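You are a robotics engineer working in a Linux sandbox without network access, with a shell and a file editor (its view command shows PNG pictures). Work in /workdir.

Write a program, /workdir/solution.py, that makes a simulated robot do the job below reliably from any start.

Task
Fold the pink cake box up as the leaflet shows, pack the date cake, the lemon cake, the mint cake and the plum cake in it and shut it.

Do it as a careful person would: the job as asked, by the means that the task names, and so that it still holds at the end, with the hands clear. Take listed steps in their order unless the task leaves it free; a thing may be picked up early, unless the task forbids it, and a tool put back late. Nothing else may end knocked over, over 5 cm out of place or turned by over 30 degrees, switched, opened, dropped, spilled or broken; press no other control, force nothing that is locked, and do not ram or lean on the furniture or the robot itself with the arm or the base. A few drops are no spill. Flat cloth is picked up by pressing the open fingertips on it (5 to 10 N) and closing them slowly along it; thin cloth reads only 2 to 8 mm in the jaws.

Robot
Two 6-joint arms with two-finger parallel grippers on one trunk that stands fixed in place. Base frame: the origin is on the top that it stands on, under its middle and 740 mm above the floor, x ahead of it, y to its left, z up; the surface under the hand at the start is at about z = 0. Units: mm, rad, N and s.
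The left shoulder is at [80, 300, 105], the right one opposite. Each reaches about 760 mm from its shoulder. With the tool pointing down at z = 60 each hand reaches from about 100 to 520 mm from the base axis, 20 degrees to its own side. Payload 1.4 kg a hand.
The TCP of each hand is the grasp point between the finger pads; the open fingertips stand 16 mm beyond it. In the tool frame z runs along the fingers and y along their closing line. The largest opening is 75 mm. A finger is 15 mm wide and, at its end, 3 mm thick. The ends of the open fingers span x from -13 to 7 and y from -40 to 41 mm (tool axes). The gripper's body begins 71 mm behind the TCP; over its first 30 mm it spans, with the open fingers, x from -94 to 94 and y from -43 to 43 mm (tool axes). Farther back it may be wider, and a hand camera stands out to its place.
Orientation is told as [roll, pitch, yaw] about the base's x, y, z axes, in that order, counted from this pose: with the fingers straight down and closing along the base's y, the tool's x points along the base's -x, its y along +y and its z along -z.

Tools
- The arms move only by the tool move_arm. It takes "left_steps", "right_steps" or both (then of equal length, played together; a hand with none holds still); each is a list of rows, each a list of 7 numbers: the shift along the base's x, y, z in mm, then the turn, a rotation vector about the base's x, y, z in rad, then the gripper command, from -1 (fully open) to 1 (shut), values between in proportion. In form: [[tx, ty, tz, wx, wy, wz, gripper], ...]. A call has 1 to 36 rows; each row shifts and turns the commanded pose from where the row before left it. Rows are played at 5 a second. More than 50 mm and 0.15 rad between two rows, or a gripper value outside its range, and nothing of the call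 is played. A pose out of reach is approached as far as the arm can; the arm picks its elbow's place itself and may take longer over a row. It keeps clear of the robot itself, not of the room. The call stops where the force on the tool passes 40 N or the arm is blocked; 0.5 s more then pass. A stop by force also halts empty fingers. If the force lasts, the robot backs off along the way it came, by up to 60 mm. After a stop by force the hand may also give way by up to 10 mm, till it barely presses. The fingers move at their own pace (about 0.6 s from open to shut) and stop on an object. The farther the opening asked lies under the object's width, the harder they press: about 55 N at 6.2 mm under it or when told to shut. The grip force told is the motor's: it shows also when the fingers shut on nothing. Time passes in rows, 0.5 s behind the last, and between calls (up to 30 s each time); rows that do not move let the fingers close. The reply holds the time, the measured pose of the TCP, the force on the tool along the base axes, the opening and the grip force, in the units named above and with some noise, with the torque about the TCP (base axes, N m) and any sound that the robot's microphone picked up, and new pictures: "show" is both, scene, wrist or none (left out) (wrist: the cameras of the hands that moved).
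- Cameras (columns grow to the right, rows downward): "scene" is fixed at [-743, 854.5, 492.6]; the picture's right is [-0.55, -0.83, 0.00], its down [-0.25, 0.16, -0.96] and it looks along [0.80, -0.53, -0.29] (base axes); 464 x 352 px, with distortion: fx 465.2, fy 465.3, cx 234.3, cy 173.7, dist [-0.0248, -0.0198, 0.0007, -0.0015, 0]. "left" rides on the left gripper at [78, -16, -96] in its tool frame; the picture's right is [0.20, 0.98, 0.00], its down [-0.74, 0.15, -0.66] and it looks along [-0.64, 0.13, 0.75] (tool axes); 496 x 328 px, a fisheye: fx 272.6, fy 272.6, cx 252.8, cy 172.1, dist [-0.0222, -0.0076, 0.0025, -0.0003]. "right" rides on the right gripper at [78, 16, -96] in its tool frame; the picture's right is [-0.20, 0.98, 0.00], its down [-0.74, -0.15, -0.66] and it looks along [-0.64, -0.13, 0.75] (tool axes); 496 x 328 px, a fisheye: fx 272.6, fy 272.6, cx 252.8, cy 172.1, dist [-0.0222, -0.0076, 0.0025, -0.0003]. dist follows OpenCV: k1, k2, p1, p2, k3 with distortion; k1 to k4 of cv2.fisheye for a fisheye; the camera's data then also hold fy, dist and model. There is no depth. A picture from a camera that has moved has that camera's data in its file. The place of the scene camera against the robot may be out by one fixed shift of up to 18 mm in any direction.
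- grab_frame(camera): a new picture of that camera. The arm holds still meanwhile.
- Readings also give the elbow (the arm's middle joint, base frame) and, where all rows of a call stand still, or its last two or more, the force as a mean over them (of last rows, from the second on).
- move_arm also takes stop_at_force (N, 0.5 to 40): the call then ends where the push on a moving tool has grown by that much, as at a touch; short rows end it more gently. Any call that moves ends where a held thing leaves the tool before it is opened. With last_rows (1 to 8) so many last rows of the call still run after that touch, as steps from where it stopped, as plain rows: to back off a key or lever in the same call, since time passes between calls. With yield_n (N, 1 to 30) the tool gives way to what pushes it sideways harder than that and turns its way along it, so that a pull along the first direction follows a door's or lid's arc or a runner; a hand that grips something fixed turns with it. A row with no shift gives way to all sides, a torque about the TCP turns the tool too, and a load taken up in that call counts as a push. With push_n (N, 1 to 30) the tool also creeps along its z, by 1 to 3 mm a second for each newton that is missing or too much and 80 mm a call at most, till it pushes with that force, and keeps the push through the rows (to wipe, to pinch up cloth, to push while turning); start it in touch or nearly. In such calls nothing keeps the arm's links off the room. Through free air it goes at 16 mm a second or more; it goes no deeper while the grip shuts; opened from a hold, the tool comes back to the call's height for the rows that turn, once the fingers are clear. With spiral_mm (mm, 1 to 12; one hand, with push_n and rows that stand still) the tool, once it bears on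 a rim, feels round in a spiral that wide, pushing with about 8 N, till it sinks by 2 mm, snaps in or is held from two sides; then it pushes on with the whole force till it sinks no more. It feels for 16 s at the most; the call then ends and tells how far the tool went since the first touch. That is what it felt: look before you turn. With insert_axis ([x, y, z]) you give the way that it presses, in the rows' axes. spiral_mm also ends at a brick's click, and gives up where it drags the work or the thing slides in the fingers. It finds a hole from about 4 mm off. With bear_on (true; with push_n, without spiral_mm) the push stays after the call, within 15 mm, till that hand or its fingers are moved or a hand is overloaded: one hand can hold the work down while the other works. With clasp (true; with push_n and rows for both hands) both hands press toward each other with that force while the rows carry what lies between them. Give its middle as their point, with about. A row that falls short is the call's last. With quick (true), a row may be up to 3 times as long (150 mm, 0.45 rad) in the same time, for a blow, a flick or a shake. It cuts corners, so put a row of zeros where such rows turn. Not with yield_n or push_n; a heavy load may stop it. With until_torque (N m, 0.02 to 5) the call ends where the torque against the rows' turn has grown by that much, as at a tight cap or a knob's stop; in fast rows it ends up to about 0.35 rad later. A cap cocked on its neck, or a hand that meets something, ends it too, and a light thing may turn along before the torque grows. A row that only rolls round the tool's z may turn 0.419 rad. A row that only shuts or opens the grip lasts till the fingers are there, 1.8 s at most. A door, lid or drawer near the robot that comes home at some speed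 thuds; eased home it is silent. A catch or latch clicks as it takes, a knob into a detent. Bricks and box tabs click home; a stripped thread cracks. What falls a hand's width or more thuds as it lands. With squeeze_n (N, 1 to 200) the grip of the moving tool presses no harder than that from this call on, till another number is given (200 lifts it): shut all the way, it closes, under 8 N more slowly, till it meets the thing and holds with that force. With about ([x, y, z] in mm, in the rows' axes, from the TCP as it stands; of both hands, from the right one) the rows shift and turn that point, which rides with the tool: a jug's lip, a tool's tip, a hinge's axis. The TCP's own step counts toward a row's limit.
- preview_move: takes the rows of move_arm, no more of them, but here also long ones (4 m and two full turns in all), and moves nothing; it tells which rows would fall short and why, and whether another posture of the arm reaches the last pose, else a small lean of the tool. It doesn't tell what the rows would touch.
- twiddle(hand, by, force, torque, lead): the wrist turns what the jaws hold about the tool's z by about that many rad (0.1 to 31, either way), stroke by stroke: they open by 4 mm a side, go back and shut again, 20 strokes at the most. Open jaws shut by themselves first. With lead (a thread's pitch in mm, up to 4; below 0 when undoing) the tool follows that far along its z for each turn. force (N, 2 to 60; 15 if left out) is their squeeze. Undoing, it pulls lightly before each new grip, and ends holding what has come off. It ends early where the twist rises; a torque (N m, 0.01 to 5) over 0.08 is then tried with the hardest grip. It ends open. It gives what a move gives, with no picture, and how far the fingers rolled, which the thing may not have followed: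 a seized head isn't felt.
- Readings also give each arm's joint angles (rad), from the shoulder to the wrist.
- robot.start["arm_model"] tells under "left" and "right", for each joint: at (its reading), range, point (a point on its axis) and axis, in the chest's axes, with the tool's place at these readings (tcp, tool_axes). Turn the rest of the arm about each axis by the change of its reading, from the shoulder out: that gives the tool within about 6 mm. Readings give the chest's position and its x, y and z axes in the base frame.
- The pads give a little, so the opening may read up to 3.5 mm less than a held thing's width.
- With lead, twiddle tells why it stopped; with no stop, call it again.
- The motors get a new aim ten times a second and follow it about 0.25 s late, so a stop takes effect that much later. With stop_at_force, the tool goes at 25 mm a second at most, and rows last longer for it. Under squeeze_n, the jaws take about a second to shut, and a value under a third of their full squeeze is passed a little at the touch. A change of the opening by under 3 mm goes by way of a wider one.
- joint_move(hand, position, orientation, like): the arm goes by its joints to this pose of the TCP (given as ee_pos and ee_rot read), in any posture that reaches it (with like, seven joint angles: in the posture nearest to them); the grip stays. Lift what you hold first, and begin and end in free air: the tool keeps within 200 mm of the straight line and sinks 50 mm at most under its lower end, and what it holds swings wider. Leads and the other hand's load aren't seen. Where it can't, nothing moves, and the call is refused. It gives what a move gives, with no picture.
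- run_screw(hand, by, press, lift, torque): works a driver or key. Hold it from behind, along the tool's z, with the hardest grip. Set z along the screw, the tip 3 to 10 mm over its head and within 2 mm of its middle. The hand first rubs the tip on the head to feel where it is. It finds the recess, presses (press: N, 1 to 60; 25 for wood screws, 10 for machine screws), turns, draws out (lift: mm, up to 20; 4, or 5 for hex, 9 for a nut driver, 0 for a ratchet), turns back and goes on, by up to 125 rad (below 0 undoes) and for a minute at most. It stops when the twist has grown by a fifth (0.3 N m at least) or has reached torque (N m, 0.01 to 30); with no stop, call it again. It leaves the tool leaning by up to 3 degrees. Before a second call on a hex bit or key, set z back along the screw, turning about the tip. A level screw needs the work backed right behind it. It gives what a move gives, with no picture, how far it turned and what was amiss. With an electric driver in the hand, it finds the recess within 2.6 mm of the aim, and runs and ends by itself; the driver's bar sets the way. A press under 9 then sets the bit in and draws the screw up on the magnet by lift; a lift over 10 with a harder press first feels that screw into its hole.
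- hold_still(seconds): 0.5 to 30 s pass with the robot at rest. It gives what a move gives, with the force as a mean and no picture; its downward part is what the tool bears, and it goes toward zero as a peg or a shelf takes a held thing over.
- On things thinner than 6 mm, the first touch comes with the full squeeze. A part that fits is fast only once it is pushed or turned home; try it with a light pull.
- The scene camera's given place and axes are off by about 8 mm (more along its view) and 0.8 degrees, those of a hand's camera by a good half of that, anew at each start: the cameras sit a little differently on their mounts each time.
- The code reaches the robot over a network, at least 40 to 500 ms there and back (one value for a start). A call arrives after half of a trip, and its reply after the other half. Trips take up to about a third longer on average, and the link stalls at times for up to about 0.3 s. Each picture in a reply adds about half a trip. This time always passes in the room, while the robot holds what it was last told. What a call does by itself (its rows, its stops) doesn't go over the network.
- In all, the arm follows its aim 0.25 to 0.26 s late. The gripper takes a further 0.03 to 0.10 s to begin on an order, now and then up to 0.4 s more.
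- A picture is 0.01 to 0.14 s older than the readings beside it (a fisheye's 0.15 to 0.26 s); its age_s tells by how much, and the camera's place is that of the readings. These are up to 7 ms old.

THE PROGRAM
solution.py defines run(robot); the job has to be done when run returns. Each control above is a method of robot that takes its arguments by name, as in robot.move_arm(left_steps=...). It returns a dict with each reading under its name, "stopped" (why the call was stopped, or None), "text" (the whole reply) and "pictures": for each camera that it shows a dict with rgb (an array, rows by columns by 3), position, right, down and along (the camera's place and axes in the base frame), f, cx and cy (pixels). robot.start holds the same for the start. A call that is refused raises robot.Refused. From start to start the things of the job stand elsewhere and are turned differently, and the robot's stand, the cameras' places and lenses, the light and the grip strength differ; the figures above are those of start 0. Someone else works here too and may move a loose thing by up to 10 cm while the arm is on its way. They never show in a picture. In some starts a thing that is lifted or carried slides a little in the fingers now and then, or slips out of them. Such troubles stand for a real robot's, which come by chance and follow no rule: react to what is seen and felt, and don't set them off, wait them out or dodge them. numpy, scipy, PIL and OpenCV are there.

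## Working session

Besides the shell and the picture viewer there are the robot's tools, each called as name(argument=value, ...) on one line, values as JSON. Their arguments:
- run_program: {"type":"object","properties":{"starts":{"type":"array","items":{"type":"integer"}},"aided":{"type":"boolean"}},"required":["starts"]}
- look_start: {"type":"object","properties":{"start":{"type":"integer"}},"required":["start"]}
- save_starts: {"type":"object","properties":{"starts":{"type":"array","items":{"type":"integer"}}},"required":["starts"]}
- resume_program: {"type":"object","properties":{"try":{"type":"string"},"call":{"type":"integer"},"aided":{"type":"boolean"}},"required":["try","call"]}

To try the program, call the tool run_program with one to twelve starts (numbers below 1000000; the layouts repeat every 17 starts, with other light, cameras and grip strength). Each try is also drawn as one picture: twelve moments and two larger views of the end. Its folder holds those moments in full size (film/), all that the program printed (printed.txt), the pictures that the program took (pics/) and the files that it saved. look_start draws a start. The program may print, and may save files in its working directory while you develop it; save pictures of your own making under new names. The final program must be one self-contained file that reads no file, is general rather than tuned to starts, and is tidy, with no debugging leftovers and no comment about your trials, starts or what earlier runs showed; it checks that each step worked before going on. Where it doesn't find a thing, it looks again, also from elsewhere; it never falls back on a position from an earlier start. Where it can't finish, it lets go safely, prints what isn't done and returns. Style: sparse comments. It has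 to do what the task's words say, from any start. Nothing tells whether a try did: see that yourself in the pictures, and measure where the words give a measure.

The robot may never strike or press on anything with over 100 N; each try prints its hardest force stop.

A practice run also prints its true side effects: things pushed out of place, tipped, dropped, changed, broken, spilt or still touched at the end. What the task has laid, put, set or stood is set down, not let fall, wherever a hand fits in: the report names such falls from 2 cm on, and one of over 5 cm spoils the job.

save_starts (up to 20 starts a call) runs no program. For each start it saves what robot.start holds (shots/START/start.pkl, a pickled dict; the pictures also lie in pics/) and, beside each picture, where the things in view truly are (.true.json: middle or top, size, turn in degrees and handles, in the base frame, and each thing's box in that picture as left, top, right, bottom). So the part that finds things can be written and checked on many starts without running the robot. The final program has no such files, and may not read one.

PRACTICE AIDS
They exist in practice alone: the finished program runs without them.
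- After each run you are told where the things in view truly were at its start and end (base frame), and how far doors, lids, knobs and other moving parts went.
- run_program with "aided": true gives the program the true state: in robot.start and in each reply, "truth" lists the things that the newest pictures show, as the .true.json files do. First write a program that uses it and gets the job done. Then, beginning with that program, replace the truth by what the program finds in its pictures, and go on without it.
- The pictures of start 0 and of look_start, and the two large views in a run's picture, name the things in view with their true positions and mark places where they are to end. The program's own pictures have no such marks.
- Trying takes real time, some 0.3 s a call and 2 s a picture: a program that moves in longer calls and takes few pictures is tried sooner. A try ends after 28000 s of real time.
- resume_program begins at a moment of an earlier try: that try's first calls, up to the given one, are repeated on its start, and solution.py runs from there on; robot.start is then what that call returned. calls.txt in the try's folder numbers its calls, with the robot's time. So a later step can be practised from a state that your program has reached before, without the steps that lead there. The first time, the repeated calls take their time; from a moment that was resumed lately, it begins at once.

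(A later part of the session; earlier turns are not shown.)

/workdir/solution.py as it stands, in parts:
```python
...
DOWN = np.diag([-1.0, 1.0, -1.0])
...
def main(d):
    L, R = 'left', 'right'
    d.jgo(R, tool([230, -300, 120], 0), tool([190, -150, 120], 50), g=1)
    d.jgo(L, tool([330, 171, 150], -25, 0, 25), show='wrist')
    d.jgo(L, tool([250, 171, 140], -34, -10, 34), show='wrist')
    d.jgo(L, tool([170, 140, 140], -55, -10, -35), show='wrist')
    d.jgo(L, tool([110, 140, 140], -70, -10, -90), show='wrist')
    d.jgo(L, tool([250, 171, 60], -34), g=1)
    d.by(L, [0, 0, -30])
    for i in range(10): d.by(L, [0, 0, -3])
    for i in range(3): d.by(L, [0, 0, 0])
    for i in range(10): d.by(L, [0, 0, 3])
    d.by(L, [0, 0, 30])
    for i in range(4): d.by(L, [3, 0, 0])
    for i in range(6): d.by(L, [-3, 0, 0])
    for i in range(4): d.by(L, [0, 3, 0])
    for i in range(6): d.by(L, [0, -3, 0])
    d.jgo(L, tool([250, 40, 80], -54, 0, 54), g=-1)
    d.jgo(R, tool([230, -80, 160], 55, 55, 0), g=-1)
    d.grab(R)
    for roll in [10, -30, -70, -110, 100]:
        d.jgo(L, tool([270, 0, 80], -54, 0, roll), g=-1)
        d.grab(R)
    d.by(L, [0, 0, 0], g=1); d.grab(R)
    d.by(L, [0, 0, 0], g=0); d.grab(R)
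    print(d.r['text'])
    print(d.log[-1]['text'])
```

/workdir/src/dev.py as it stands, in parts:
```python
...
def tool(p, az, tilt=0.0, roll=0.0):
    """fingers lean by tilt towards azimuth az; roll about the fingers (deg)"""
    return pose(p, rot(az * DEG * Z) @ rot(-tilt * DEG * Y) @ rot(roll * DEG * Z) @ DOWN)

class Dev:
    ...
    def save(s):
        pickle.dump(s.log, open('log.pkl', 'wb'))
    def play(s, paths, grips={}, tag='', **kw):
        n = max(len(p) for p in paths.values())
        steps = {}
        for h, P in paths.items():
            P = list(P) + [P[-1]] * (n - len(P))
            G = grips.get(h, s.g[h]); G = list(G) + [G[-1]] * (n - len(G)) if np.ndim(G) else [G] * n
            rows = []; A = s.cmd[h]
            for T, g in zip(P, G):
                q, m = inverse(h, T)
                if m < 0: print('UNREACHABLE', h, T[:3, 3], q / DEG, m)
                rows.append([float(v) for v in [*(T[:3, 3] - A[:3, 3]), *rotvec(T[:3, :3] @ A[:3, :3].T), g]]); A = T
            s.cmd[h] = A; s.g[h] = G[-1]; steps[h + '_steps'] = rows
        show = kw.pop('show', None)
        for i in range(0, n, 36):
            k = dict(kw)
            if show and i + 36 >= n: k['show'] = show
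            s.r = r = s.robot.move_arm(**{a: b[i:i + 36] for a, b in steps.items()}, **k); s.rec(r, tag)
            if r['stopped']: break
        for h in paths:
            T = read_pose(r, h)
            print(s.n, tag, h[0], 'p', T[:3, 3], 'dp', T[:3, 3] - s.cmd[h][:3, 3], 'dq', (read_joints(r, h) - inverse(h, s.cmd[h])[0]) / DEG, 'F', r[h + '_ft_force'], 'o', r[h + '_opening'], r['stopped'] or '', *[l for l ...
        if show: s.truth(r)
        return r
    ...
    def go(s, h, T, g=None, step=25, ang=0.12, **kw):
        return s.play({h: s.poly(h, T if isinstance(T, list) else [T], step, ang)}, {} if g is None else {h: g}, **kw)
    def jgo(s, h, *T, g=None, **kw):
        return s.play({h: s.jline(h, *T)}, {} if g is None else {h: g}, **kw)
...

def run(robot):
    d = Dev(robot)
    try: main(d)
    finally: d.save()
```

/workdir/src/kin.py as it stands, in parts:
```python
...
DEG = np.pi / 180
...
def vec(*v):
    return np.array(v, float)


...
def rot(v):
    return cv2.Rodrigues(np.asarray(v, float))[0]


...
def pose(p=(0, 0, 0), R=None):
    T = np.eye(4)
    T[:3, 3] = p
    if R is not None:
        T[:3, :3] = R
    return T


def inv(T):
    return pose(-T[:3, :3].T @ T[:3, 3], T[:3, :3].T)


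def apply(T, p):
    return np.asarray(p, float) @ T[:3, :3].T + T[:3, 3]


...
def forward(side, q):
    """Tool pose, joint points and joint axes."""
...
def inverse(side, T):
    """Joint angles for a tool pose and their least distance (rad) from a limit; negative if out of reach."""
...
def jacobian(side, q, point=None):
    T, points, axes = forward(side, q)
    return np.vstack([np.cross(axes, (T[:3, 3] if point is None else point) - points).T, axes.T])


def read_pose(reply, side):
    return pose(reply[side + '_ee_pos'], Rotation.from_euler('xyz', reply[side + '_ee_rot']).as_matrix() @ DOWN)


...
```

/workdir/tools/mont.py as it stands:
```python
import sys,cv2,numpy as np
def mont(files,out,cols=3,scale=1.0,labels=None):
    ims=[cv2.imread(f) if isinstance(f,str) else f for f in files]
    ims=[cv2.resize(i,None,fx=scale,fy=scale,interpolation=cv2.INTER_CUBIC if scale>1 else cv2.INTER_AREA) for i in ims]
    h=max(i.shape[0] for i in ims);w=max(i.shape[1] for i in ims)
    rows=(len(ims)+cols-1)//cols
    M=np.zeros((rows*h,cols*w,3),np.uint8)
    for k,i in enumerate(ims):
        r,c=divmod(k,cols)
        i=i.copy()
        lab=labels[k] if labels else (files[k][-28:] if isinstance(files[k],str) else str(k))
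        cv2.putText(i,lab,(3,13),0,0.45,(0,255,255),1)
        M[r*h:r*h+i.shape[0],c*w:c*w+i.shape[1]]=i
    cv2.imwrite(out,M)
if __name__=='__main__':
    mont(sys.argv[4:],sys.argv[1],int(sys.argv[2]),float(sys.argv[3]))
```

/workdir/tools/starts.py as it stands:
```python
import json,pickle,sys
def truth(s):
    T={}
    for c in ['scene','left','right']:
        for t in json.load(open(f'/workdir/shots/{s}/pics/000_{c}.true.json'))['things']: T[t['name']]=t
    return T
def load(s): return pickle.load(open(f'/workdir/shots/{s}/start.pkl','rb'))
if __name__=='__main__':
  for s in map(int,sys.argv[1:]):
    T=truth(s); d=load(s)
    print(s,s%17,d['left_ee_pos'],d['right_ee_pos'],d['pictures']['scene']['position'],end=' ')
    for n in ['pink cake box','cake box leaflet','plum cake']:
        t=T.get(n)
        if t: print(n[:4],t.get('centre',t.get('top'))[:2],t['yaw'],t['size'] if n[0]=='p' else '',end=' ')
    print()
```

```bash
cd /workdir; R=runs/005_start7; grep "^53" $R/printed.txt; python3 tools/mont.py view/a.png 3 1.3 $R/pics/00[2356]_left.png $R/pics/0[678]*_right.png
```

```text
53  r p [224.2 -96.9 131. ] dp [ -5.8 -16.9 -29. ] dq [-1.1  9.3 -6.3 12.6  0.6  1.1] F [-0.9, -0.2, -2.4] o 75.1 stopped in row 7 (right hand): the arm was blocked (forearm on something outside); the commanded pose is now the measured one
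```

View /workdir/view/a.png

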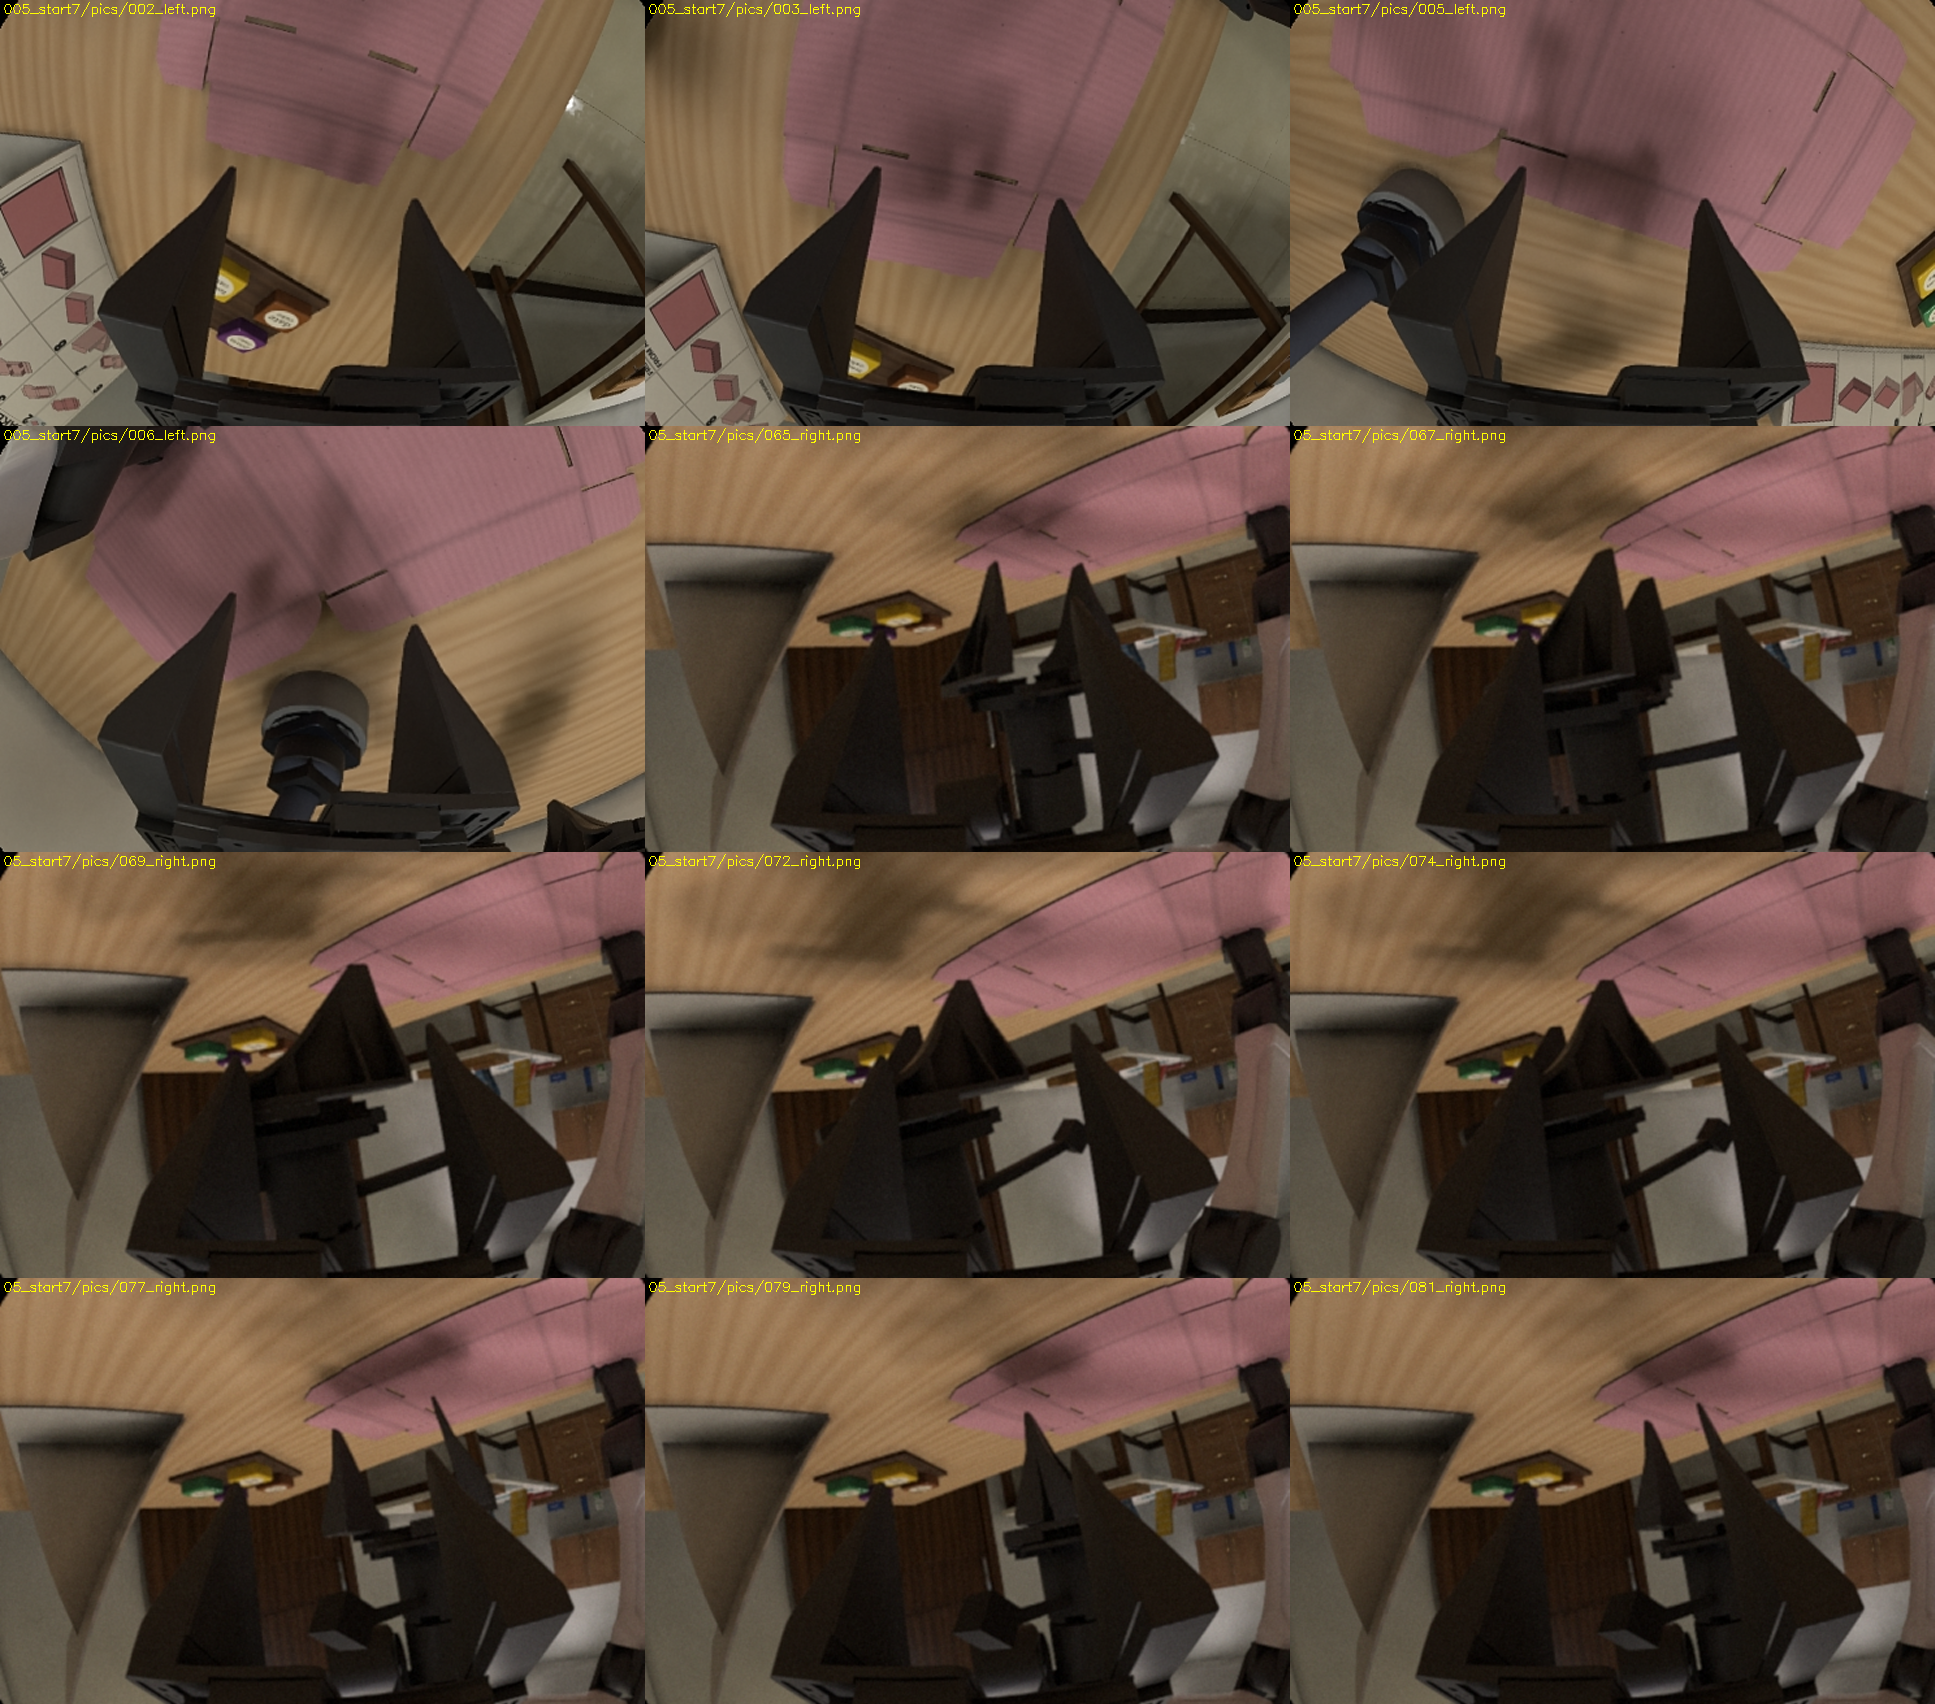

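```bash
cd /workdir; cat > src/cam.py <<'E'


class View:
    """One picture with its lens and the camera's place as read."""

    def __init__(self, pic):
        self.rgb = np.asarray(pic['rgb'])
        self.h, self.w = self.rgb.shape[:2]
        self.f = vec(pic['f'], pic.get('fy', pic['f']))
        self.c = vec(pic['cx'], pic['cy'])
        self.fisheye = pic.get('model') == 'fisheye'
        self.k = np.array(pic.get('dist', np.zeros(5)), float)
        u, _, vt = np.linalg.svd(np.column_stack([pic['right'], pic['down'], pic['along']]))
        self.T = pose(pic['position'], u @ vt)

    def _bend(self, x, y):
        k, r2 = self.k, x * x + y * y
        gain = 1 + r2 * (k[0] + r2 * (k[1] + r2 * k[4]))
        return (x * gain + 2 * k[2] * x * y + k[3] * (r2 + 2 * x * x),
                y * gain + k[2] * (r2 + 2 * y * y) + 2 * k[3] * x * y)

    def _gain(self, angle):
        k, a2 = self.k, angle * angle
        return 1 + a2 * (k[0] + a2 * (k[1] + a2 * (k[2] + a2 * k[3])))

    def pixels(self, p):
        """Pixels of points given in the camera's frame; far outside the picture where unseen."""
        x, y, z = np.moveaxis(np.asarray(p, float), -1, 0)
        r = np.hypot(x, y) + 1e-9
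        angle = np.arctan2(r, z)
        if self.fisheye:
            s = angle * self._gain(angle) / r
            uv = np.stack([x * s, y * s], -1)
        else:
            z = np.maximum(z, 1e-3)
            uv = np.stack(self._bend(x / z, y / z), -1)
        return np.where((angle < (1.5 if self.fisheye else 0.95))[..., None], uv * self.f + self.c, -1e4)

    def project(self, p, T=None):
        return self.pixels(apply(inv(self.T if T is None else T), p))

    def rays(self, uv):
        u, v = np.moveaxis((np.asarray(uv, float) - self.c) / self.f, -1, 0)
        if self.fisheye:
            angle = r = np.hypot(u, v) + 1e-9
            for _ in range(5):
                angle = r / self._gain(angle)
            return np.stack([u / r * np.sin(angle), v / r * np.sin(angle), np.cos(angle)], -1)
        x, y = u, v
        for _ in range(5):
            bx, by = self._bend(x, y)
            x, y = x + u - bx, y + v - by
        d = np.stack([x, y, np.ones_like(x)], -1)
        return d / np.linalg.norm(d, axis=-1, keepdims=True)

    def on_level(self, uv, z, T=None):
        T = self.T if T is None else T
        d = self.rays(uv) @ T[:3, :3].T
        return T[:3, 3] + d * ((z - T[2, 3]) / np.minimum(d[..., 2:], -1e-3))

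    def inside(self, uv, rim=2):
        return (uv[..., 0] > rim) & (uv[..., 0] < self.w - 1 - rim) & (uv[..., 1] > rim) & (uv[..., 1] < self.h - 1 - rim)


def sample(image, uv):
    grid = np.asarray(uv, np.float32)
    out = cv2.remap(image, grid.reshape(len(grid), -1, 2), None, cv2.INTER_LINEAR)
    return out.reshape(grid.shape[:-1] + image.shape[2:])
E
cat > tools/lib.py <<'E'
import sys,pickle,glob,json,os
sys.path.insert(0,'/workdir/tools')
from mont import mont
import starts
for _f in open('/workdir/src/LIB').read().split(): exec(compile(open(f'/workdir/src/{_f}.py').read(),_f+'.py','exec'))
np.set_printoptions(precision=2,suppress=True,linewidth=170)
def rundir(n=None):
    return sorted(glob.glob('/workdir/runs/*' if n is None else f'/workdir/runs/{int(n):03d}_*'),key=lambda s:int(os.path.basename(s).split('_')[0]))[-1]
def log(n=None): return pickle.load(open(rundir(n)+'/log.pkl','rb'))
def bgr(a): return np.ascontiguousarray(a[...,::-1])
E
echo kin cam > src/LIB
python3 - <<'E'
import sys; sys.path.insert(0,'tools')
from lib import *
L=log(5)
B=pose([223,171,0],rot(-4.4*DEG*Z))
xs=np.arange(-370,230,.667);ys=np.arange(160,-160,-.667)
G=np.stack([*np.meshgrid(xs,ys),np.full((len(ys),len(xs)),3.)],-1)
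ims=[]
for r in L[1:5]:
    v=View(r['pictures']['left'])
    im=bgr(sample(v.rgb,v.project(apply(B,G))))
    im=cv2.convertScaleAbs(im,alpha=1.6)
    for x in [-297,-135,-87,87,134,142]:
        for y in [-130,-81.5,0,81.5,130]: cv2.circle(im,(int((x+370)*1.5),int((160-y)*1.5)),2,(0,255,0),-1)
    ims.append(im)
v=View(L[1]['pictures']['left'])
xs=np.arange(-110,40,.333);zs=np.arange(-100,30,.333)
o=[]
for y in [-37.5,37.5]:
    a,b=np.meshgrid(xs,zs);G=np.stack([a,a*0+y,b],-1)
    im=cv2.convertScaleAbs(bgr(sample(v.rgb,v.project(apply(read_pose(L[1],'left'),G)))),alpha=3)
    for x in range(-100,40,20):
        for z in range(-100,30,20): cv2.circle(im,(int((x+110)*3),int((z+100)*3)),2 if x or z else 4,(0,255,0),-1)
    o.append(im)
ims.append(np.hstack(o))
r=[r for r in L if r['n'] in(60,66)]
ims.append(np.hstack([cv2.convertScaleAbs(cv2.resize(bgr(k['pictures']['right']['rgb'])[80:270,x:x+180],None,fx=2.5,fy=2.5,interpolation=cv2.INTER_CUBIC),alpha=3) for k,x in zip(r,[160,260])]))
mont(ims,'view/a.png',2)
E
```

```text
(no output)
```

View /workdir/view/a.png

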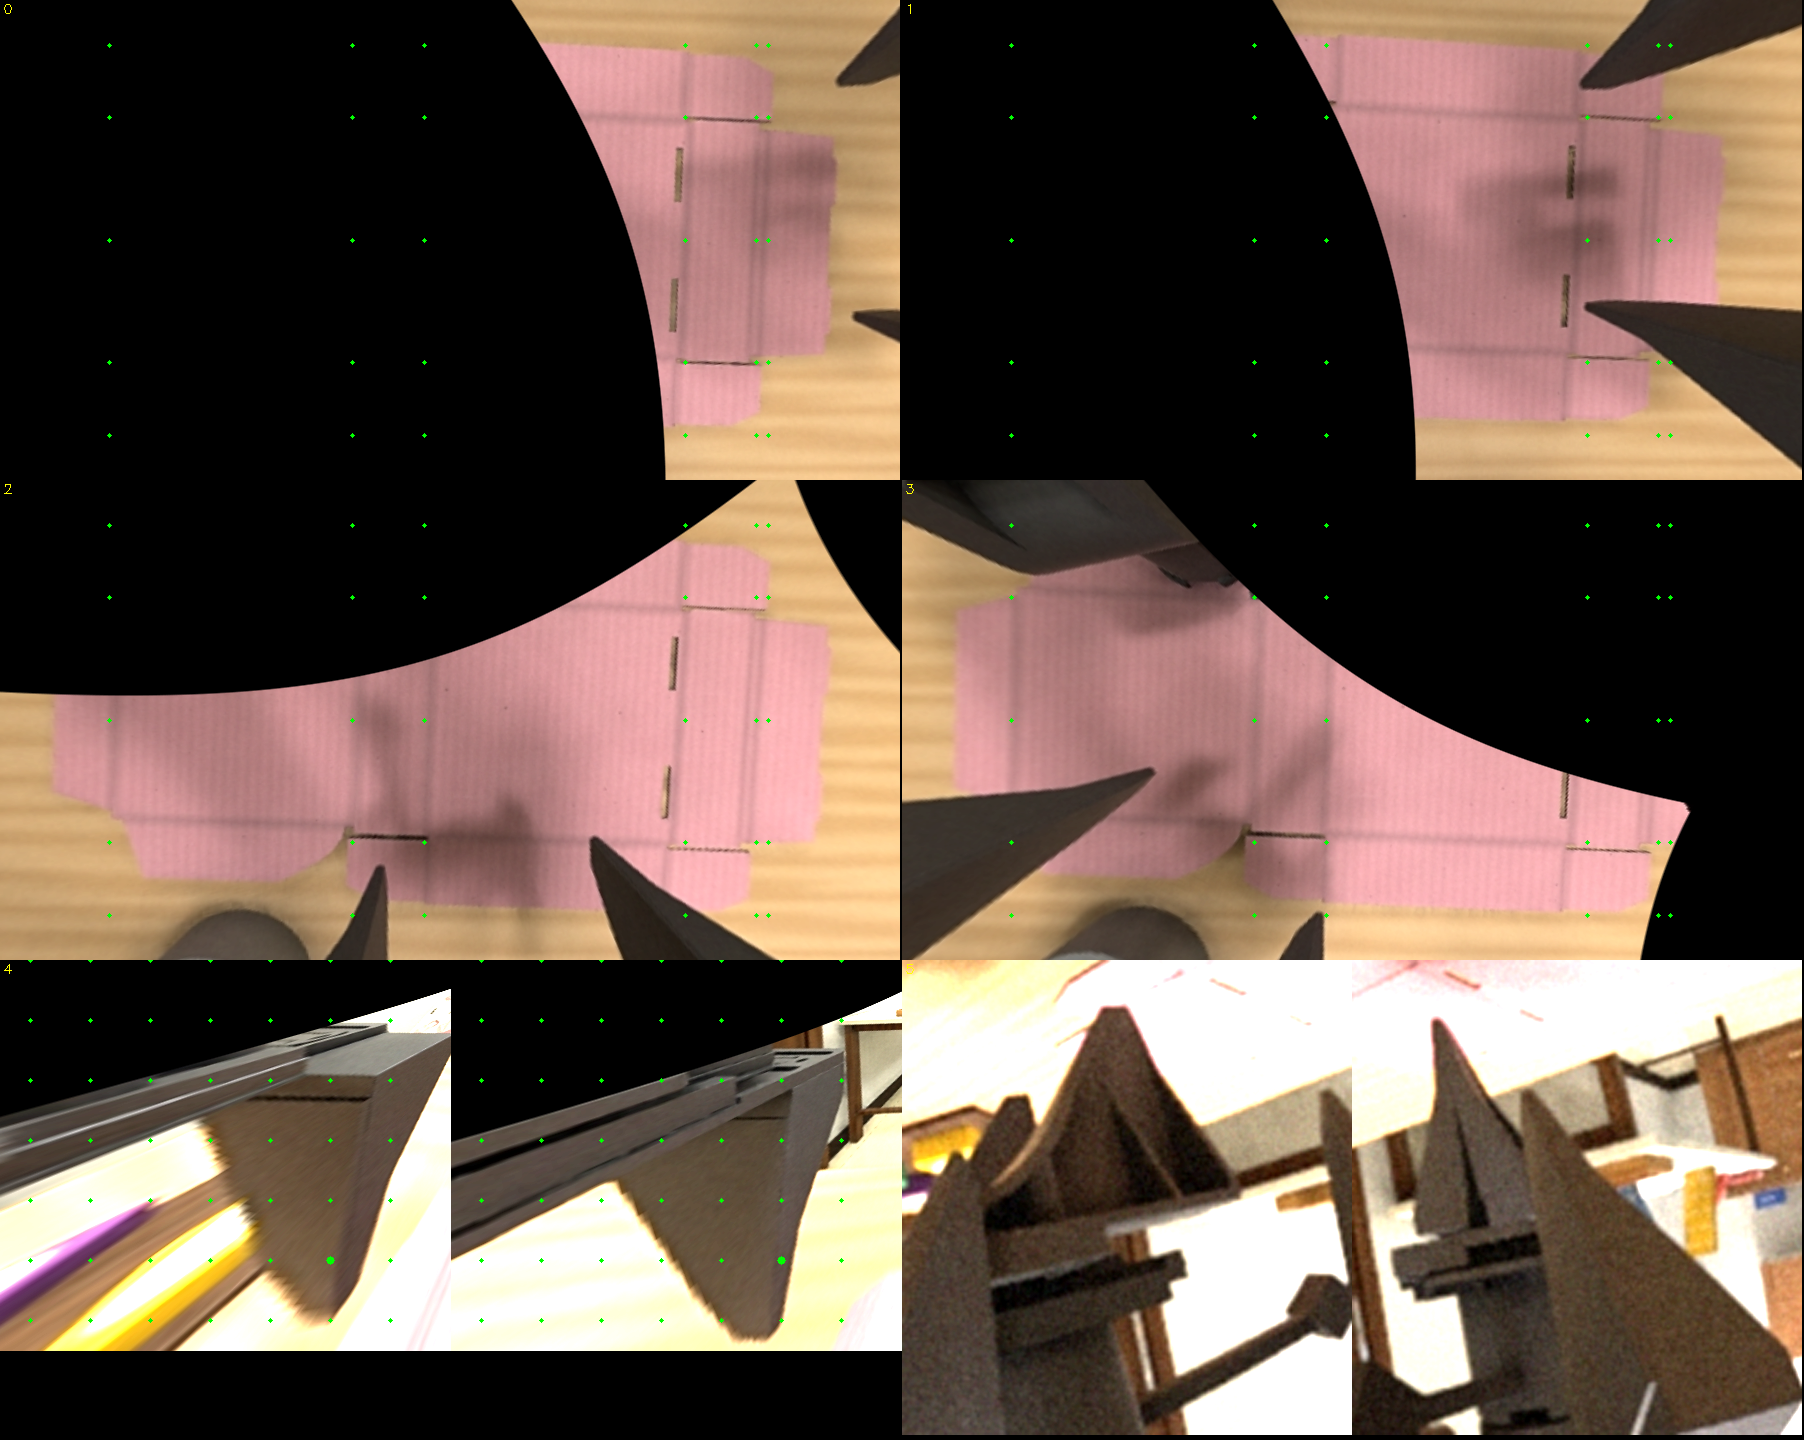

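```bash
cd /workdir; python3 - <<'E'
s=open('src/dev.py').read()
s=s.replace("""            if r['stopped']: break
""","""            if r['stopped']:
                for h in paths: s.cmd[h] = read_pose(r, h)
                break
""")
s=s.replace("def run(robot):","""L, R = 'left', 'right'
def at_tip(p, Rm, y=0.0, x=-3.0, z=16.0):
    return pose(np.asarray(p, float) - Rm @ vec(x, y, z), Rm)
def true_box(r):
    t = [t for t in r['truth'] if t['name'] == 'pink cake box'][0]
    return pose([*t.get('centre', t.get('top'))[:2], 0], rot((t['yaw'] - 90) * DEG * Z))
def run(robot):""")
s=s.replace("    finally: d.save()","    finally:\n        d.save(); print(' ' * 3000)")
open('src/dev.py','w').write(s)
E
cat > src/t3.py <<'E'

def main(d):
    B = true_box(d.r)
    d.jgo(R, tool([330, -300, 120], 0), tool([200, -60, 120], 60), g=1)
    hold = at_tip(apply(B, [-20, -50, 3]), tool([0, 0, 0], 71, 30)[:3, :3])
    d.jgo(R, pose([0, 0, 40]) @ hold)
    d.go(R, pose([0, 0, -15]) @ hold, step=10)
    def P(ang, rad, tilt, z=0):
        Rm = rot(-tilt * DEG * X) @ DOWN
        return B @ at_tip([30, 81.5 + rad * np.cos(ang * DEG), rad * np.sin(ang * DEG) + z], Rm, 37.5)
    d.jgo(L, P(0, 65, 15, 30))
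    d.go(L, P(0, 65, 15, -2), step=6, show='wrist')
    d.go(L, P(0, 50, 15, -2), step=3)
    d.go(L, P(0, 38, 15, -2), step=3, show='wrist')
    d.go(L, [P(a, 38, 15) for a in range(0, 21, 5)], show='wrist')
    d.go(L, [P(a, 38, 15) for a in range(20, 41, 5)], show='wrist')
    d.go(L, P(20, 75, 15), step=5, show='both')
E
cat > tools/b.sh <<'E'
#!/bin/bash
cd /workdir; cat $(for f in $(cat src/LIB) dev "$@"; do echo src/$f.py; done) > solution.py; python3 -m py_compile solution.py
E
cat > tools/o.sh <<'E'
#!/bin/bash
# print output of last run, montage of pictures
cd /workdir; R=$(ls -d runs/* | sort -V | tail -1); echo $R; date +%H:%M; cut -c1-${W:-190} $R/printed.txt | grep -v '^ *$' | tail -${N:-70}
python3 tools/mont.py view/a.png ${1:-4} ${2:-1} $(ls $R/pics/*.png | grep -v /000_ | tail -${3:-16}) 
E
chmod +x tools/*.sh; tools/b.sh t3
```

```text
(no output)
```

run_program(starts=[7], aided=true)

```text
start 7: the program ran to its end; ended at 21 s after 10 calls; force stops 0; side effects: cake box is still touched; picture: runs/006_start7/film.png
truly, at the start (base frame, mm): pink cake box middle [223.0, 171.0, 2.0], turned 86.0 degrees; date cake middle [605.0, 178.0, 20.0], turned -116.0 degrees; pink cake box inside top [222.0, 171.0, 3.0], turned 86.0 degrees; lemon cake middle [560.0, 101.0, 20.0], turned -120.0 degrees; mint cake middle [637.0, 55.0, 20.0], turned -116.0 degrees; plum cake middle [683.0, 133.0, 20.0], turned -128.0 degrees; pink cake box right front ear middle [344.0, 268.0, 2.0], turned to -0.0 degrees (shut 90.0, open 0.0); pink cake box inner wall middle [388.0, 158.0, 2.0], turned to 0.0 degrees (shut 90.0, open 0.0); pink cake box wall top middle [361.0, 160.0, 2.0], turned to -0.0 degrees (shut 90.0, open 0.0);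 pink cake box front wall middle [334.0, 162.0, 2.0], turned to -0.0 degrees (shut 90.0, open 0.0); pink cake box right side middle [232.0, 276.0, 2.0], turned to 0.0 degrees (shut 90.0, open 0.0); pink cake box left front ear middle [327.0, 57.0, 2.0], turned to -0.0 degrees (shut 90.0, open 0.0); cake box leaflet middle [639.0, -145.0, 133.0], turned -179.0 degrees; pink cake box right back ear middle [122.0, 285.0, 2.0], turned to 0.0 degrees (shut 90.0, open 0.0); cake board middle [621.0, 117.0, 5.0], turned -120.0 degrees; pink cake box left side middle [215.0, 66.0, 2.0], turned to 0.0 degrees (shut 90.0, open 0.0)
truly, at the end (base frame, mm): pink cake box middle [225.0, 176.0, 2.0], turned 86.0 degrees; date cake middle [605.0, 178.0, 20.0], turned -116.0 degrees; pink cake box inside top [223.0, 176.0, 3.0], turned 86.0 degrees; lemon cake middle [560.0, 101.0, 20.0], turned -120.0 degrees; mint cake middle [637.0, 55.0, 20.0], turned -116.0 degrees; plum cake middle [683.0, 133.0, 20.0], turned -128.0 degrees; pink cake box right side middle [233.0, 281.0, 2.0], turned to 0.8 degrees (shut 90.0, open 0.0); pink cake box left side middle [217.0, 71.0, 2.0], turned to 0.1 degrees (shut 90.0, open 0.0); pink cake box back wall middle [114.0, 185.0, 2.0], turned to 0.0 degrees (shut 90.0, open 0.0); pink cake box left back ear middle [107.0, 79.0, 2.0], turned to 0.0 degrees (shut 90.0, open 0.0); pink cake box right front ear middle [345.0, 273.0, 2.0], turned to -0.0 degrees (shut 90.0, open 0.0); pink cake box right back ear middle [123.0, 290.0, 2.0], turned to 0.0 degrees (shut 90.0, open 0.0); pink cake box front wall middle [335.0, 168.0, 2.0], turned to 0.0 degrees (shut 90.0, open 0.0); pink cake box left front ear middle [329.0, 62.0, 2.0], turned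 to -0.0 degrees (shut 90.0, open 0.0); pink cake box wall top middle [363.0, 166.0, 2.0], turned to -0.0 degrees (shut 90.0, open 0.0); pink cake box inner wall middle [389.0, 163.0, 2.0], turned to -0.0 degrees (shut 90.0, open 0.0)
truly, parts that move: pink cake box right front ear turns from 90 (shut) to 0 (open) degrees: -0 at the start, -0 to -0 on the way, -0 at the end; pink cake box inner wall turns from 90 (shut) to 0 (open) degrees: 0 at the start, 0 to 0 on the way, -0 at the end; pink cake box wall top turns from 90 (shut) to 0 (open) degrees: -0 at the start, -0 to -0 on the way, -0 at the end; pink cake box front wall turns from 90 (shut) to 0 (open) degrees: -0 at the start, -0 to -0 on the way, 0 at the end; pink cake box right side turns from 90 (shut) to 0 (open) degrees: 0 at the start, 0 to 0.8 on the way, 0.8 at the end; pink cake box left front ear turns from 90 (shut) to 0 (open) degrees: -0 at the start, -0 to -0 on the way, -0 at the end; pink cake box right back ear turns from 90 (shut) to 0 (open) degrees: 0 at the start, 0 to 0 on the way, 0 at the end; pink cake box left side turns from 90 (shut) to 0 (open) degrees: 0 at the start, 0 to 0.1 on the way, 0.1 at the end
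```

```bash
cd /workdir; tools/o.sh 3
```

```text
runs/006_start7
21:25
1  r p [198.8 -60.3 120.1] dp [-1.2 -0.3  0.1] dq [-0.1 -0.4  0.5 -0.2 -0.4 -0.1] F [-1.7, -2.7, -1.9] o 0.0 
2  r p [197.4 112.5  62.8] dp [1.3 0.  7.4] dq [-0.3 -0.8 -0.5  0.6 -0.5  0.4] F [0.1, 1.6, 0.3] o 0.0 
3  r p [198.8 119.   18.8] dp [ 2.7  6.5 18.4] dq [-0.2 -2.  -1.   0.5 -0.4  0.3] F [0.1, -1.2, 4.8] o 0.0 
4  l p [257.9 284.1  53.5] dp [-0.   0.8 -1.7] dq [ 0.2  0.7 -0.2  0.   0.6  0.1] F [1.5, 0.0, 0.8] o 75.1 
5  l p [259.7 284.7  26. ] dp [1.8 1.4 2.8] dq [ 0.1 -0.1 -0.6  0.5  0.5 -0.1] F [0.4, -0.9, 0.9] o 75.1 
    box [225.0, 176.0, 2.0] 86.0 tilt 0, right side:0, left side:0, right front ear:-0, back wall:0, left back ear:0, right back ear:0, front wall:0, left front ear:-0, wall top:-0, inner wa
6  l p [259.1 274.3  25. ] dp [2.2 6.  1.8] dq [-0.3  0.2 -0.9  0.8  1.5 -0.7] F [-0.1, 0.8, 0.4] o 75.1 
7  l p [258.8 268.3  24.1] dp [ 2.8 12.   0.9] dq [-0.7 -0.  -0.8  0.7  3.1 -1.3] F [2.0, 4.1, 2.7] o 75.1 
    box [225.0, 176.0, 2.0] 86.0 tilt 0, right side:-0, left side:0, right front ear:-0, back wall:0, left back ear:0, front wall:0, right back ear:0, wall top:-0, left front ear:-0, inner w
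8  l p [254.6 258.9  33.7] dp [-1.3  4.9 -4.5] dq [-0.2  0.5  0.6 -0.6  1.3 -0.7] F [0.6, 0.5, -1.3] o 75.1 
    box [225.0, 176.0, 2.0] 86.0 tilt 0, right side:1, left side:0, right front ear:-0, back wall:0, left back ear:0, front wall:0, right back ear:0, wall top:-0, left front ear:-0, inner wa
9  l p [252.6 250.6  46.4] dp [-2.8  3.1 -3.2] dq [-0.2  0.4  0.5  0.   0.7 -0.3] F [-1.2, 0.9, -2.1] o 75.1 
    box [225.0, 176.0, 2.0] 86.0 tilt 0, right side:1, left side:0, back wall:0, left back ear:0, right front ear:-0, front wall:0, right back ear:0, wall top:-0, left front ear:-0, inner wa
10  l p [256.8 288.6  49.2] dp [-1.5 -0.1 -1.6] dq [ 0.5 -0.4  0.6 -0.4  0.5  0.3] F [-1.4, -0.3, 0.1] o 75.1 
    box [225.0, 176.0, 2.0] 86.0 tilt 0, right side:1, left side:0, back wall:0, left back ear:0, right front ear:-0, right back ear:0, front wall:0, left front ear:-0, wall top:-0, inner wa
```

View /workdir/view/a.png

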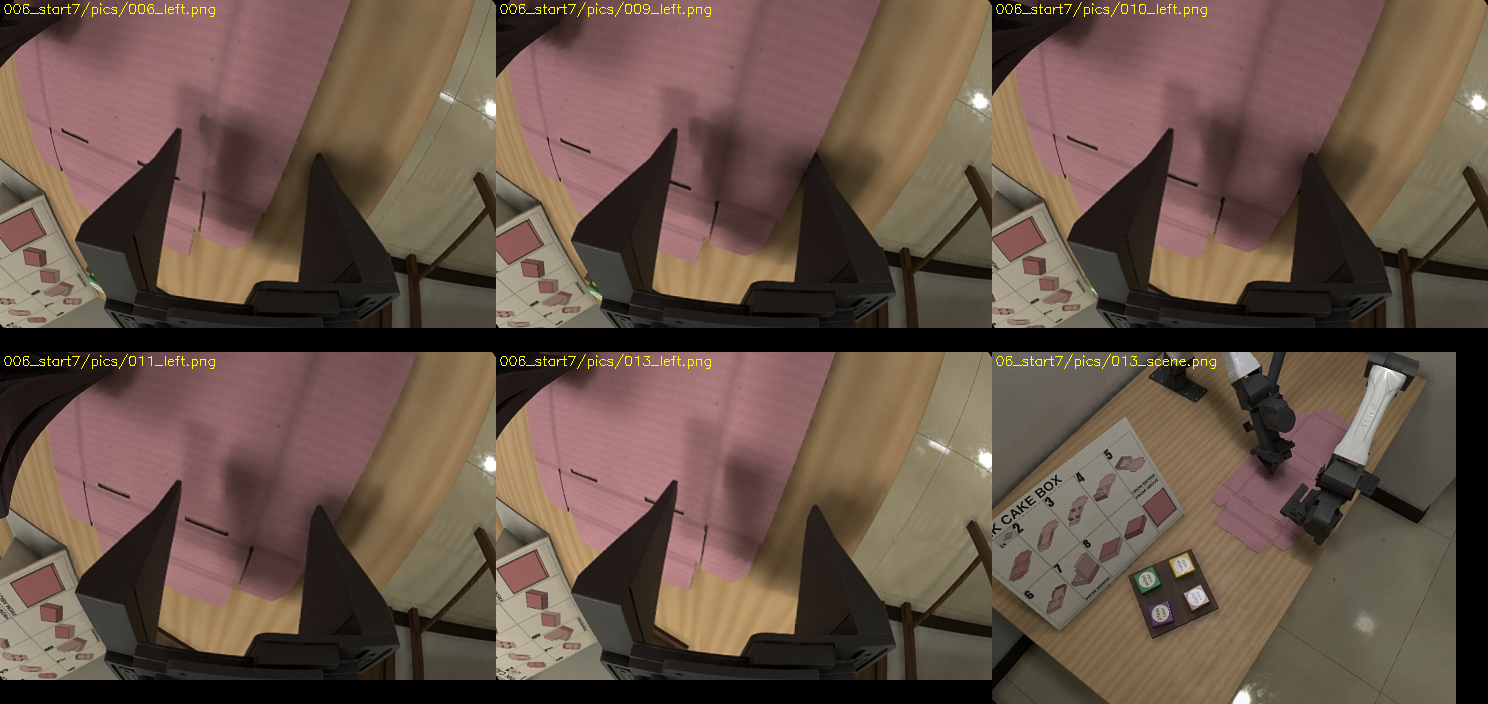

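```bash
cd /workdir; cat >> src/kin.py <<'E'


STIFFNESS = vec(80, 80, 80, 10, 10, 10) * 1000


def loaded(side, T, force, point=None):
    """The pose to command so that the soft arm, standing at T, pushes with this force."""
    q = inverse(side, T)[0]
    return forward(side, q + jacobian(side, q, point)[:3].T @ np.asarray(force, float) / STIFFNESS)[0]
E
cat > src/t3.py <<'E'

def main(d):
    B = true_box(d.r)
    d.jgo(R, tool([330, -300, 120], 0), tool([200, -60, 120], 60), g=1)
    hp = apply(B, [10, -40, 3])
    hold = at_tip(hp, tool([0, 0, 0], 68, 25)[:3, :3])
    d.jgo(R, pose([0, 0, 40]) @ hold)
    d.go(R, [hold, loaded(R, hold, [0, 0, -18], hp)], step=10)
    def P(ang, rad, tilt, z=0, Fr=0, Ft=0):
        Rm = rot(-tilt * DEG * X) @ DOWN
        er = vec(0, np.cos(ang * DEG), np.sin(ang * DEG)); et = np.cross(X, er)
        p = vec(20, 81.5, z) + rad * er
        return loaded(L, B @ at_tip(p, Rm, 37.5), B[:3, :3] @ (Ft * et - Fr * er), apply(B, p))
    t = 25
    d.jgo(L, P(0, 65, t, 30))
    d.go(L, P(0, 65, t, 0, 0, -3), step=6)
    d.go(L, P(0, 46, t, 0, 0, -3), step=3)
    d.go(L, P(0, 46, t, 0, 10, -2), step=3, show='wrist')
    d.go(L, P(0, 46, t, 0, 10, 2), step=3, show='wrist')
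    d.go(L, [P(a, 46, t, 0, 10, 2) for a in range(0, 21, 5)], show='wrist')
    d.go(L, [P(a, 46, t, 0, 10 - (a - 20) * .4, 2) for a in range(20, 41, 5)], show='wrist')
    d.go(L, P(20, 75, t), step=5, show='both')
E
tools/b.sh t3
```

```text
(no output)
```

run_program(starts=[7], aided=true)

```text
start 7: the program ran to its end; ended at 27 s after 11 calls; force stops 0; side effects: cake box is still touched; picture: runs/007_start7/film.png
truly, at the start (base frame, mm): pink cake box middle [223.0, 171.0, 2.0], turned 86.0 degrees; date cake middle [605.0, 178.0, 20.0], turned -116.0 degrees; pink cake box inside top [222.0, 171.0, 3.0], turned 86.0 degrees; lemon cake middle [560.0, 101.0, 20.0], turned -120.0 degrees; mint cake middle [637.0, 55.0, 20.0], turned -116.0 degrees; plum cake middle [683.0, 133.0, 20.0], turned -128.0 degrees; pink cake box right front ear middle [344.0, 268.0, 2.0], turned to -0.0 degrees (shut 90.0, open 0.0); pink cake box inner wall middle [388.0, 158.0, 2.0], turned to 0.0 degrees (shut 90.0, open 0.0); pink cake box wall top middle [361.0, 160.0, 2.0], turned to -0.0 degrees (shut 90.0, open 0.0); pink cake box front wall middle [334.0, 162.0, 2.0], turned to -0.0 degrees (shut 90.0, open 0.0); pink cake box right side middle [232.0, 276.0, 2.0], turned to 0.0 degrees (shut 90.0, open 0.0); pink cake box left front ear middle [327.0, 57.0, 2.0], turned to -0.0 degrees (shut 90.0, open 0.0); cake box leaflet middle [639.0, -145.0, 133.0], turned -179.0 degrees; pink cake box right back ear middle [122.0, 285.0, 2.0], turned to 0.0 degrees (shut 90.0, open 0.0); cake board middle [621.0, 117.0, 5.0], turned -120.0 degrees; pink cake box left side middle [215.0, 66.0, 2.0], turned to 0.0 degrees (shut 90.0, open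 0.0)
truly, at the end (base frame, mm): pink cake box middle [223.0, 171.0, 2.0], turned 86.0 degrees; date cake middle [605.0, 178.0, 20.0], turned -116.0 degrees; pink cake box inside top [222.0, 171.0, 3.0], turned 86.0 degrees; lemon cake middle [560.0, 101.0, 20.0], turned -120.0 degrees; mint cake middle [637.0, 55.0, 20.0], turned -116.0 degrees; plum cake middle [683.0, 133.0, 20.0], turned -128.0 degrees; pink cake box right side middle [232.0, 276.0, 2.0], turned to 0.7 degrees (shut 90.0, open 0.0); pink cake box left side middle [215.0, 66.0, 2.0], turned to 0.1 degrees (shut 90.0, open 0.0); pink cake box right front ear middle [344.0, 267.0, 2.0], turned to -0.0 degrees (shut 90.0, open 0.0); pink cake box back wall middle [113.0, 180.0, 2.0], turned to 0.1 degrees (shut 90.0, open 0.0); pink cake box front wall middle [334.0, 162.0, 2.0], turned to 0.0 degrees (shut 90.0, open 0.0); pink cake box left back ear middle [105.0, 74.0, 2.0], turned to 0.0 degrees (shut 90.0, open 0.0); pink cake box left front ear middle [327.0, 57.0, 2.0], turned to 0.0 degrees (shut 90.0, open 0.0); pink cake box right back ear middle [122.0, 285.0, 2.0], turned to 0.0 degrees (shut 90.0, open 0.0); pink cake box wall top middle [361.0, 160.0, 2.0], turned to -0.0 degrees (shut 90.0, open 0.0); pink cake box inner wall middle [388.0, 158.0, 2.0], turned to -0.0 degrees (shut 90.0, open 0.0)
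truly, parts that move: pink cake box right front ear turns from 90 (shut) to 0 (open) degrees: -0 at the start, -0 to -0 on the way, -0 at the end; pink cake box inner wall turns from 90 (shut) to 0 (open) degrees: 0 at the start, 0 to 0 on the way, -0 at the end; pink cake box wall top turns from 90 (shut) to 0 (open) degrees: -0 at the start, -0 to -0 on the way, -0 at the end; pink cake box front wall turns from 90 (shut) to 0 (open) degrees: -0 at the start, -0 to -0 on the way, 0 at the end; pink cake box right side turns from 90 (shut) to 0 (open) degrees: 0 at the start, 0 to 0.7 on the way, 0.7 at the end; pink cake box left front ear turns from 90 (shut) to 0 (open) degrees: -0 at the start, -0 to -0 on the way, 0 at the end; pink cake box right back ear turns from 90 (shut) to 0 (open) degrees: 0 at the start, 0 to 0 on the way, 0 at the end; pink cake box left side turns from 90 (shut) to 0 (open) degrees: 0 at the start, 0 to 0.1 on the way, 0.1 at the end
```

```bash
cd /workdir; W=130 tools/o.sh 3
```

```text
runs/007_start7
21:27
1  r p [199.3 -61.1 121. ] dp [-0.7 -1.1  1. ] dq [-0.2 -0.6  0.5 -0.2 -0.4 -0.2] F [-1.0, -1.8, -1.3] o 0.0 
2  r p [225.2 114.7  57.8] dp [-1.4 -6.9  1.6] dq [-0.3 -0.8  0.7  1.1 -0.3  0.4] F [-1.9, -3.8, -1.6] o 0.0 
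3  r p [225.7 116.7  17.7] dp [23.7 57.4 62.6] dq [-0.1 -6.2 -3.9 -6.   0.1 -0.1] F [-0.2, -1.2, 20.0] o 0.0 
4  l p [248.2 289.9  59.2] dp [-0.1  1.1 -1.1] dq [ 0.2  0.5 -0.2 -0.   0.7  0.2] F [1.2, 0.1, 0.4] o 75.1 
5  l p [250.7 291.5  30.9] dp [1.2 0.8 4.4] dq [-0.  -0.7 -0.6  0.8  0.2  0.2] F [-0.2, -1.4, 5.2] o 74.8 
6  l p [250.7 287.7  29. ] dp [ 2.8 16.   2.5] dq [-1.  -0.6 -1.3  0.9  4.1 -1.1] F [0.4, 6.0, 5.1] o 75.1 
7  l p [249.9 267.7  32.5] dp [ 13.6  31.1 -11.1] dq [-1.2 -0.3 -1.5 -2.5  9.2 -2. ] F [1.5, 8.2, 3.0] o 75.1 
    box [223.0, 171.0, 2.0] 86.0 tilt 0, right side:0, left side:0, right front ear:-0, back wall:0, front wall:0, left back ear:0
8  l p [249.8 267.4  32.8] dp [ 14.6  33.  -16.3] dq [-1.2  0.1 -0.9 -3.7  9.8 -2.4] F [1.8, 8.4, -0.1] o 75.1 
    box [223.0, 171.0, 2.0] 86.0 tilt 0, right side:0, left side:0, right front ear:-0, back wall:0, front wall:0, left back ear:0
9  l p [234.8 238.   54.7] dp [-1.8  4.4 -5.3] dq [-0.   0.6  0.3 -0.3  1.6 -0.9] F [0.0, 0.2, -0.8] o 75.1 
    box [223.0, 171.0, 2.0] 86.0 tilt 0, right side:1, left side:0, back wall:0, front wall:0, right front ear:-0, left back ear:0
10  l p [241.5 248.3  61.6] dp [-1.9 -0.9 -2.5] dq [-0.1  0.2  0.7 -0.5 -0.2 -0. ] F [-0.4, 0.4, -1.5] o 75.1 
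    box [223.0, 171.0, 2.0] 86.0 tilt 0, right side:1, left side:0, right front ear:-0, back wall:0, front wall:0, left back ear:0
11  l p [247.7 290.4  56.1] dp [-1.  -3.9  0.1] dq [ 0.6 -0.6  0.6 -0.4 -0.5  0.5] F [-0.6, -0.8, -0.3] o 75.1 
    box [223.0, 171.0, 2.0] 86.0 tilt 0, right side:1, left side:0, right front ear:-0, back wall:0, front wall:0, left back ear:0
```

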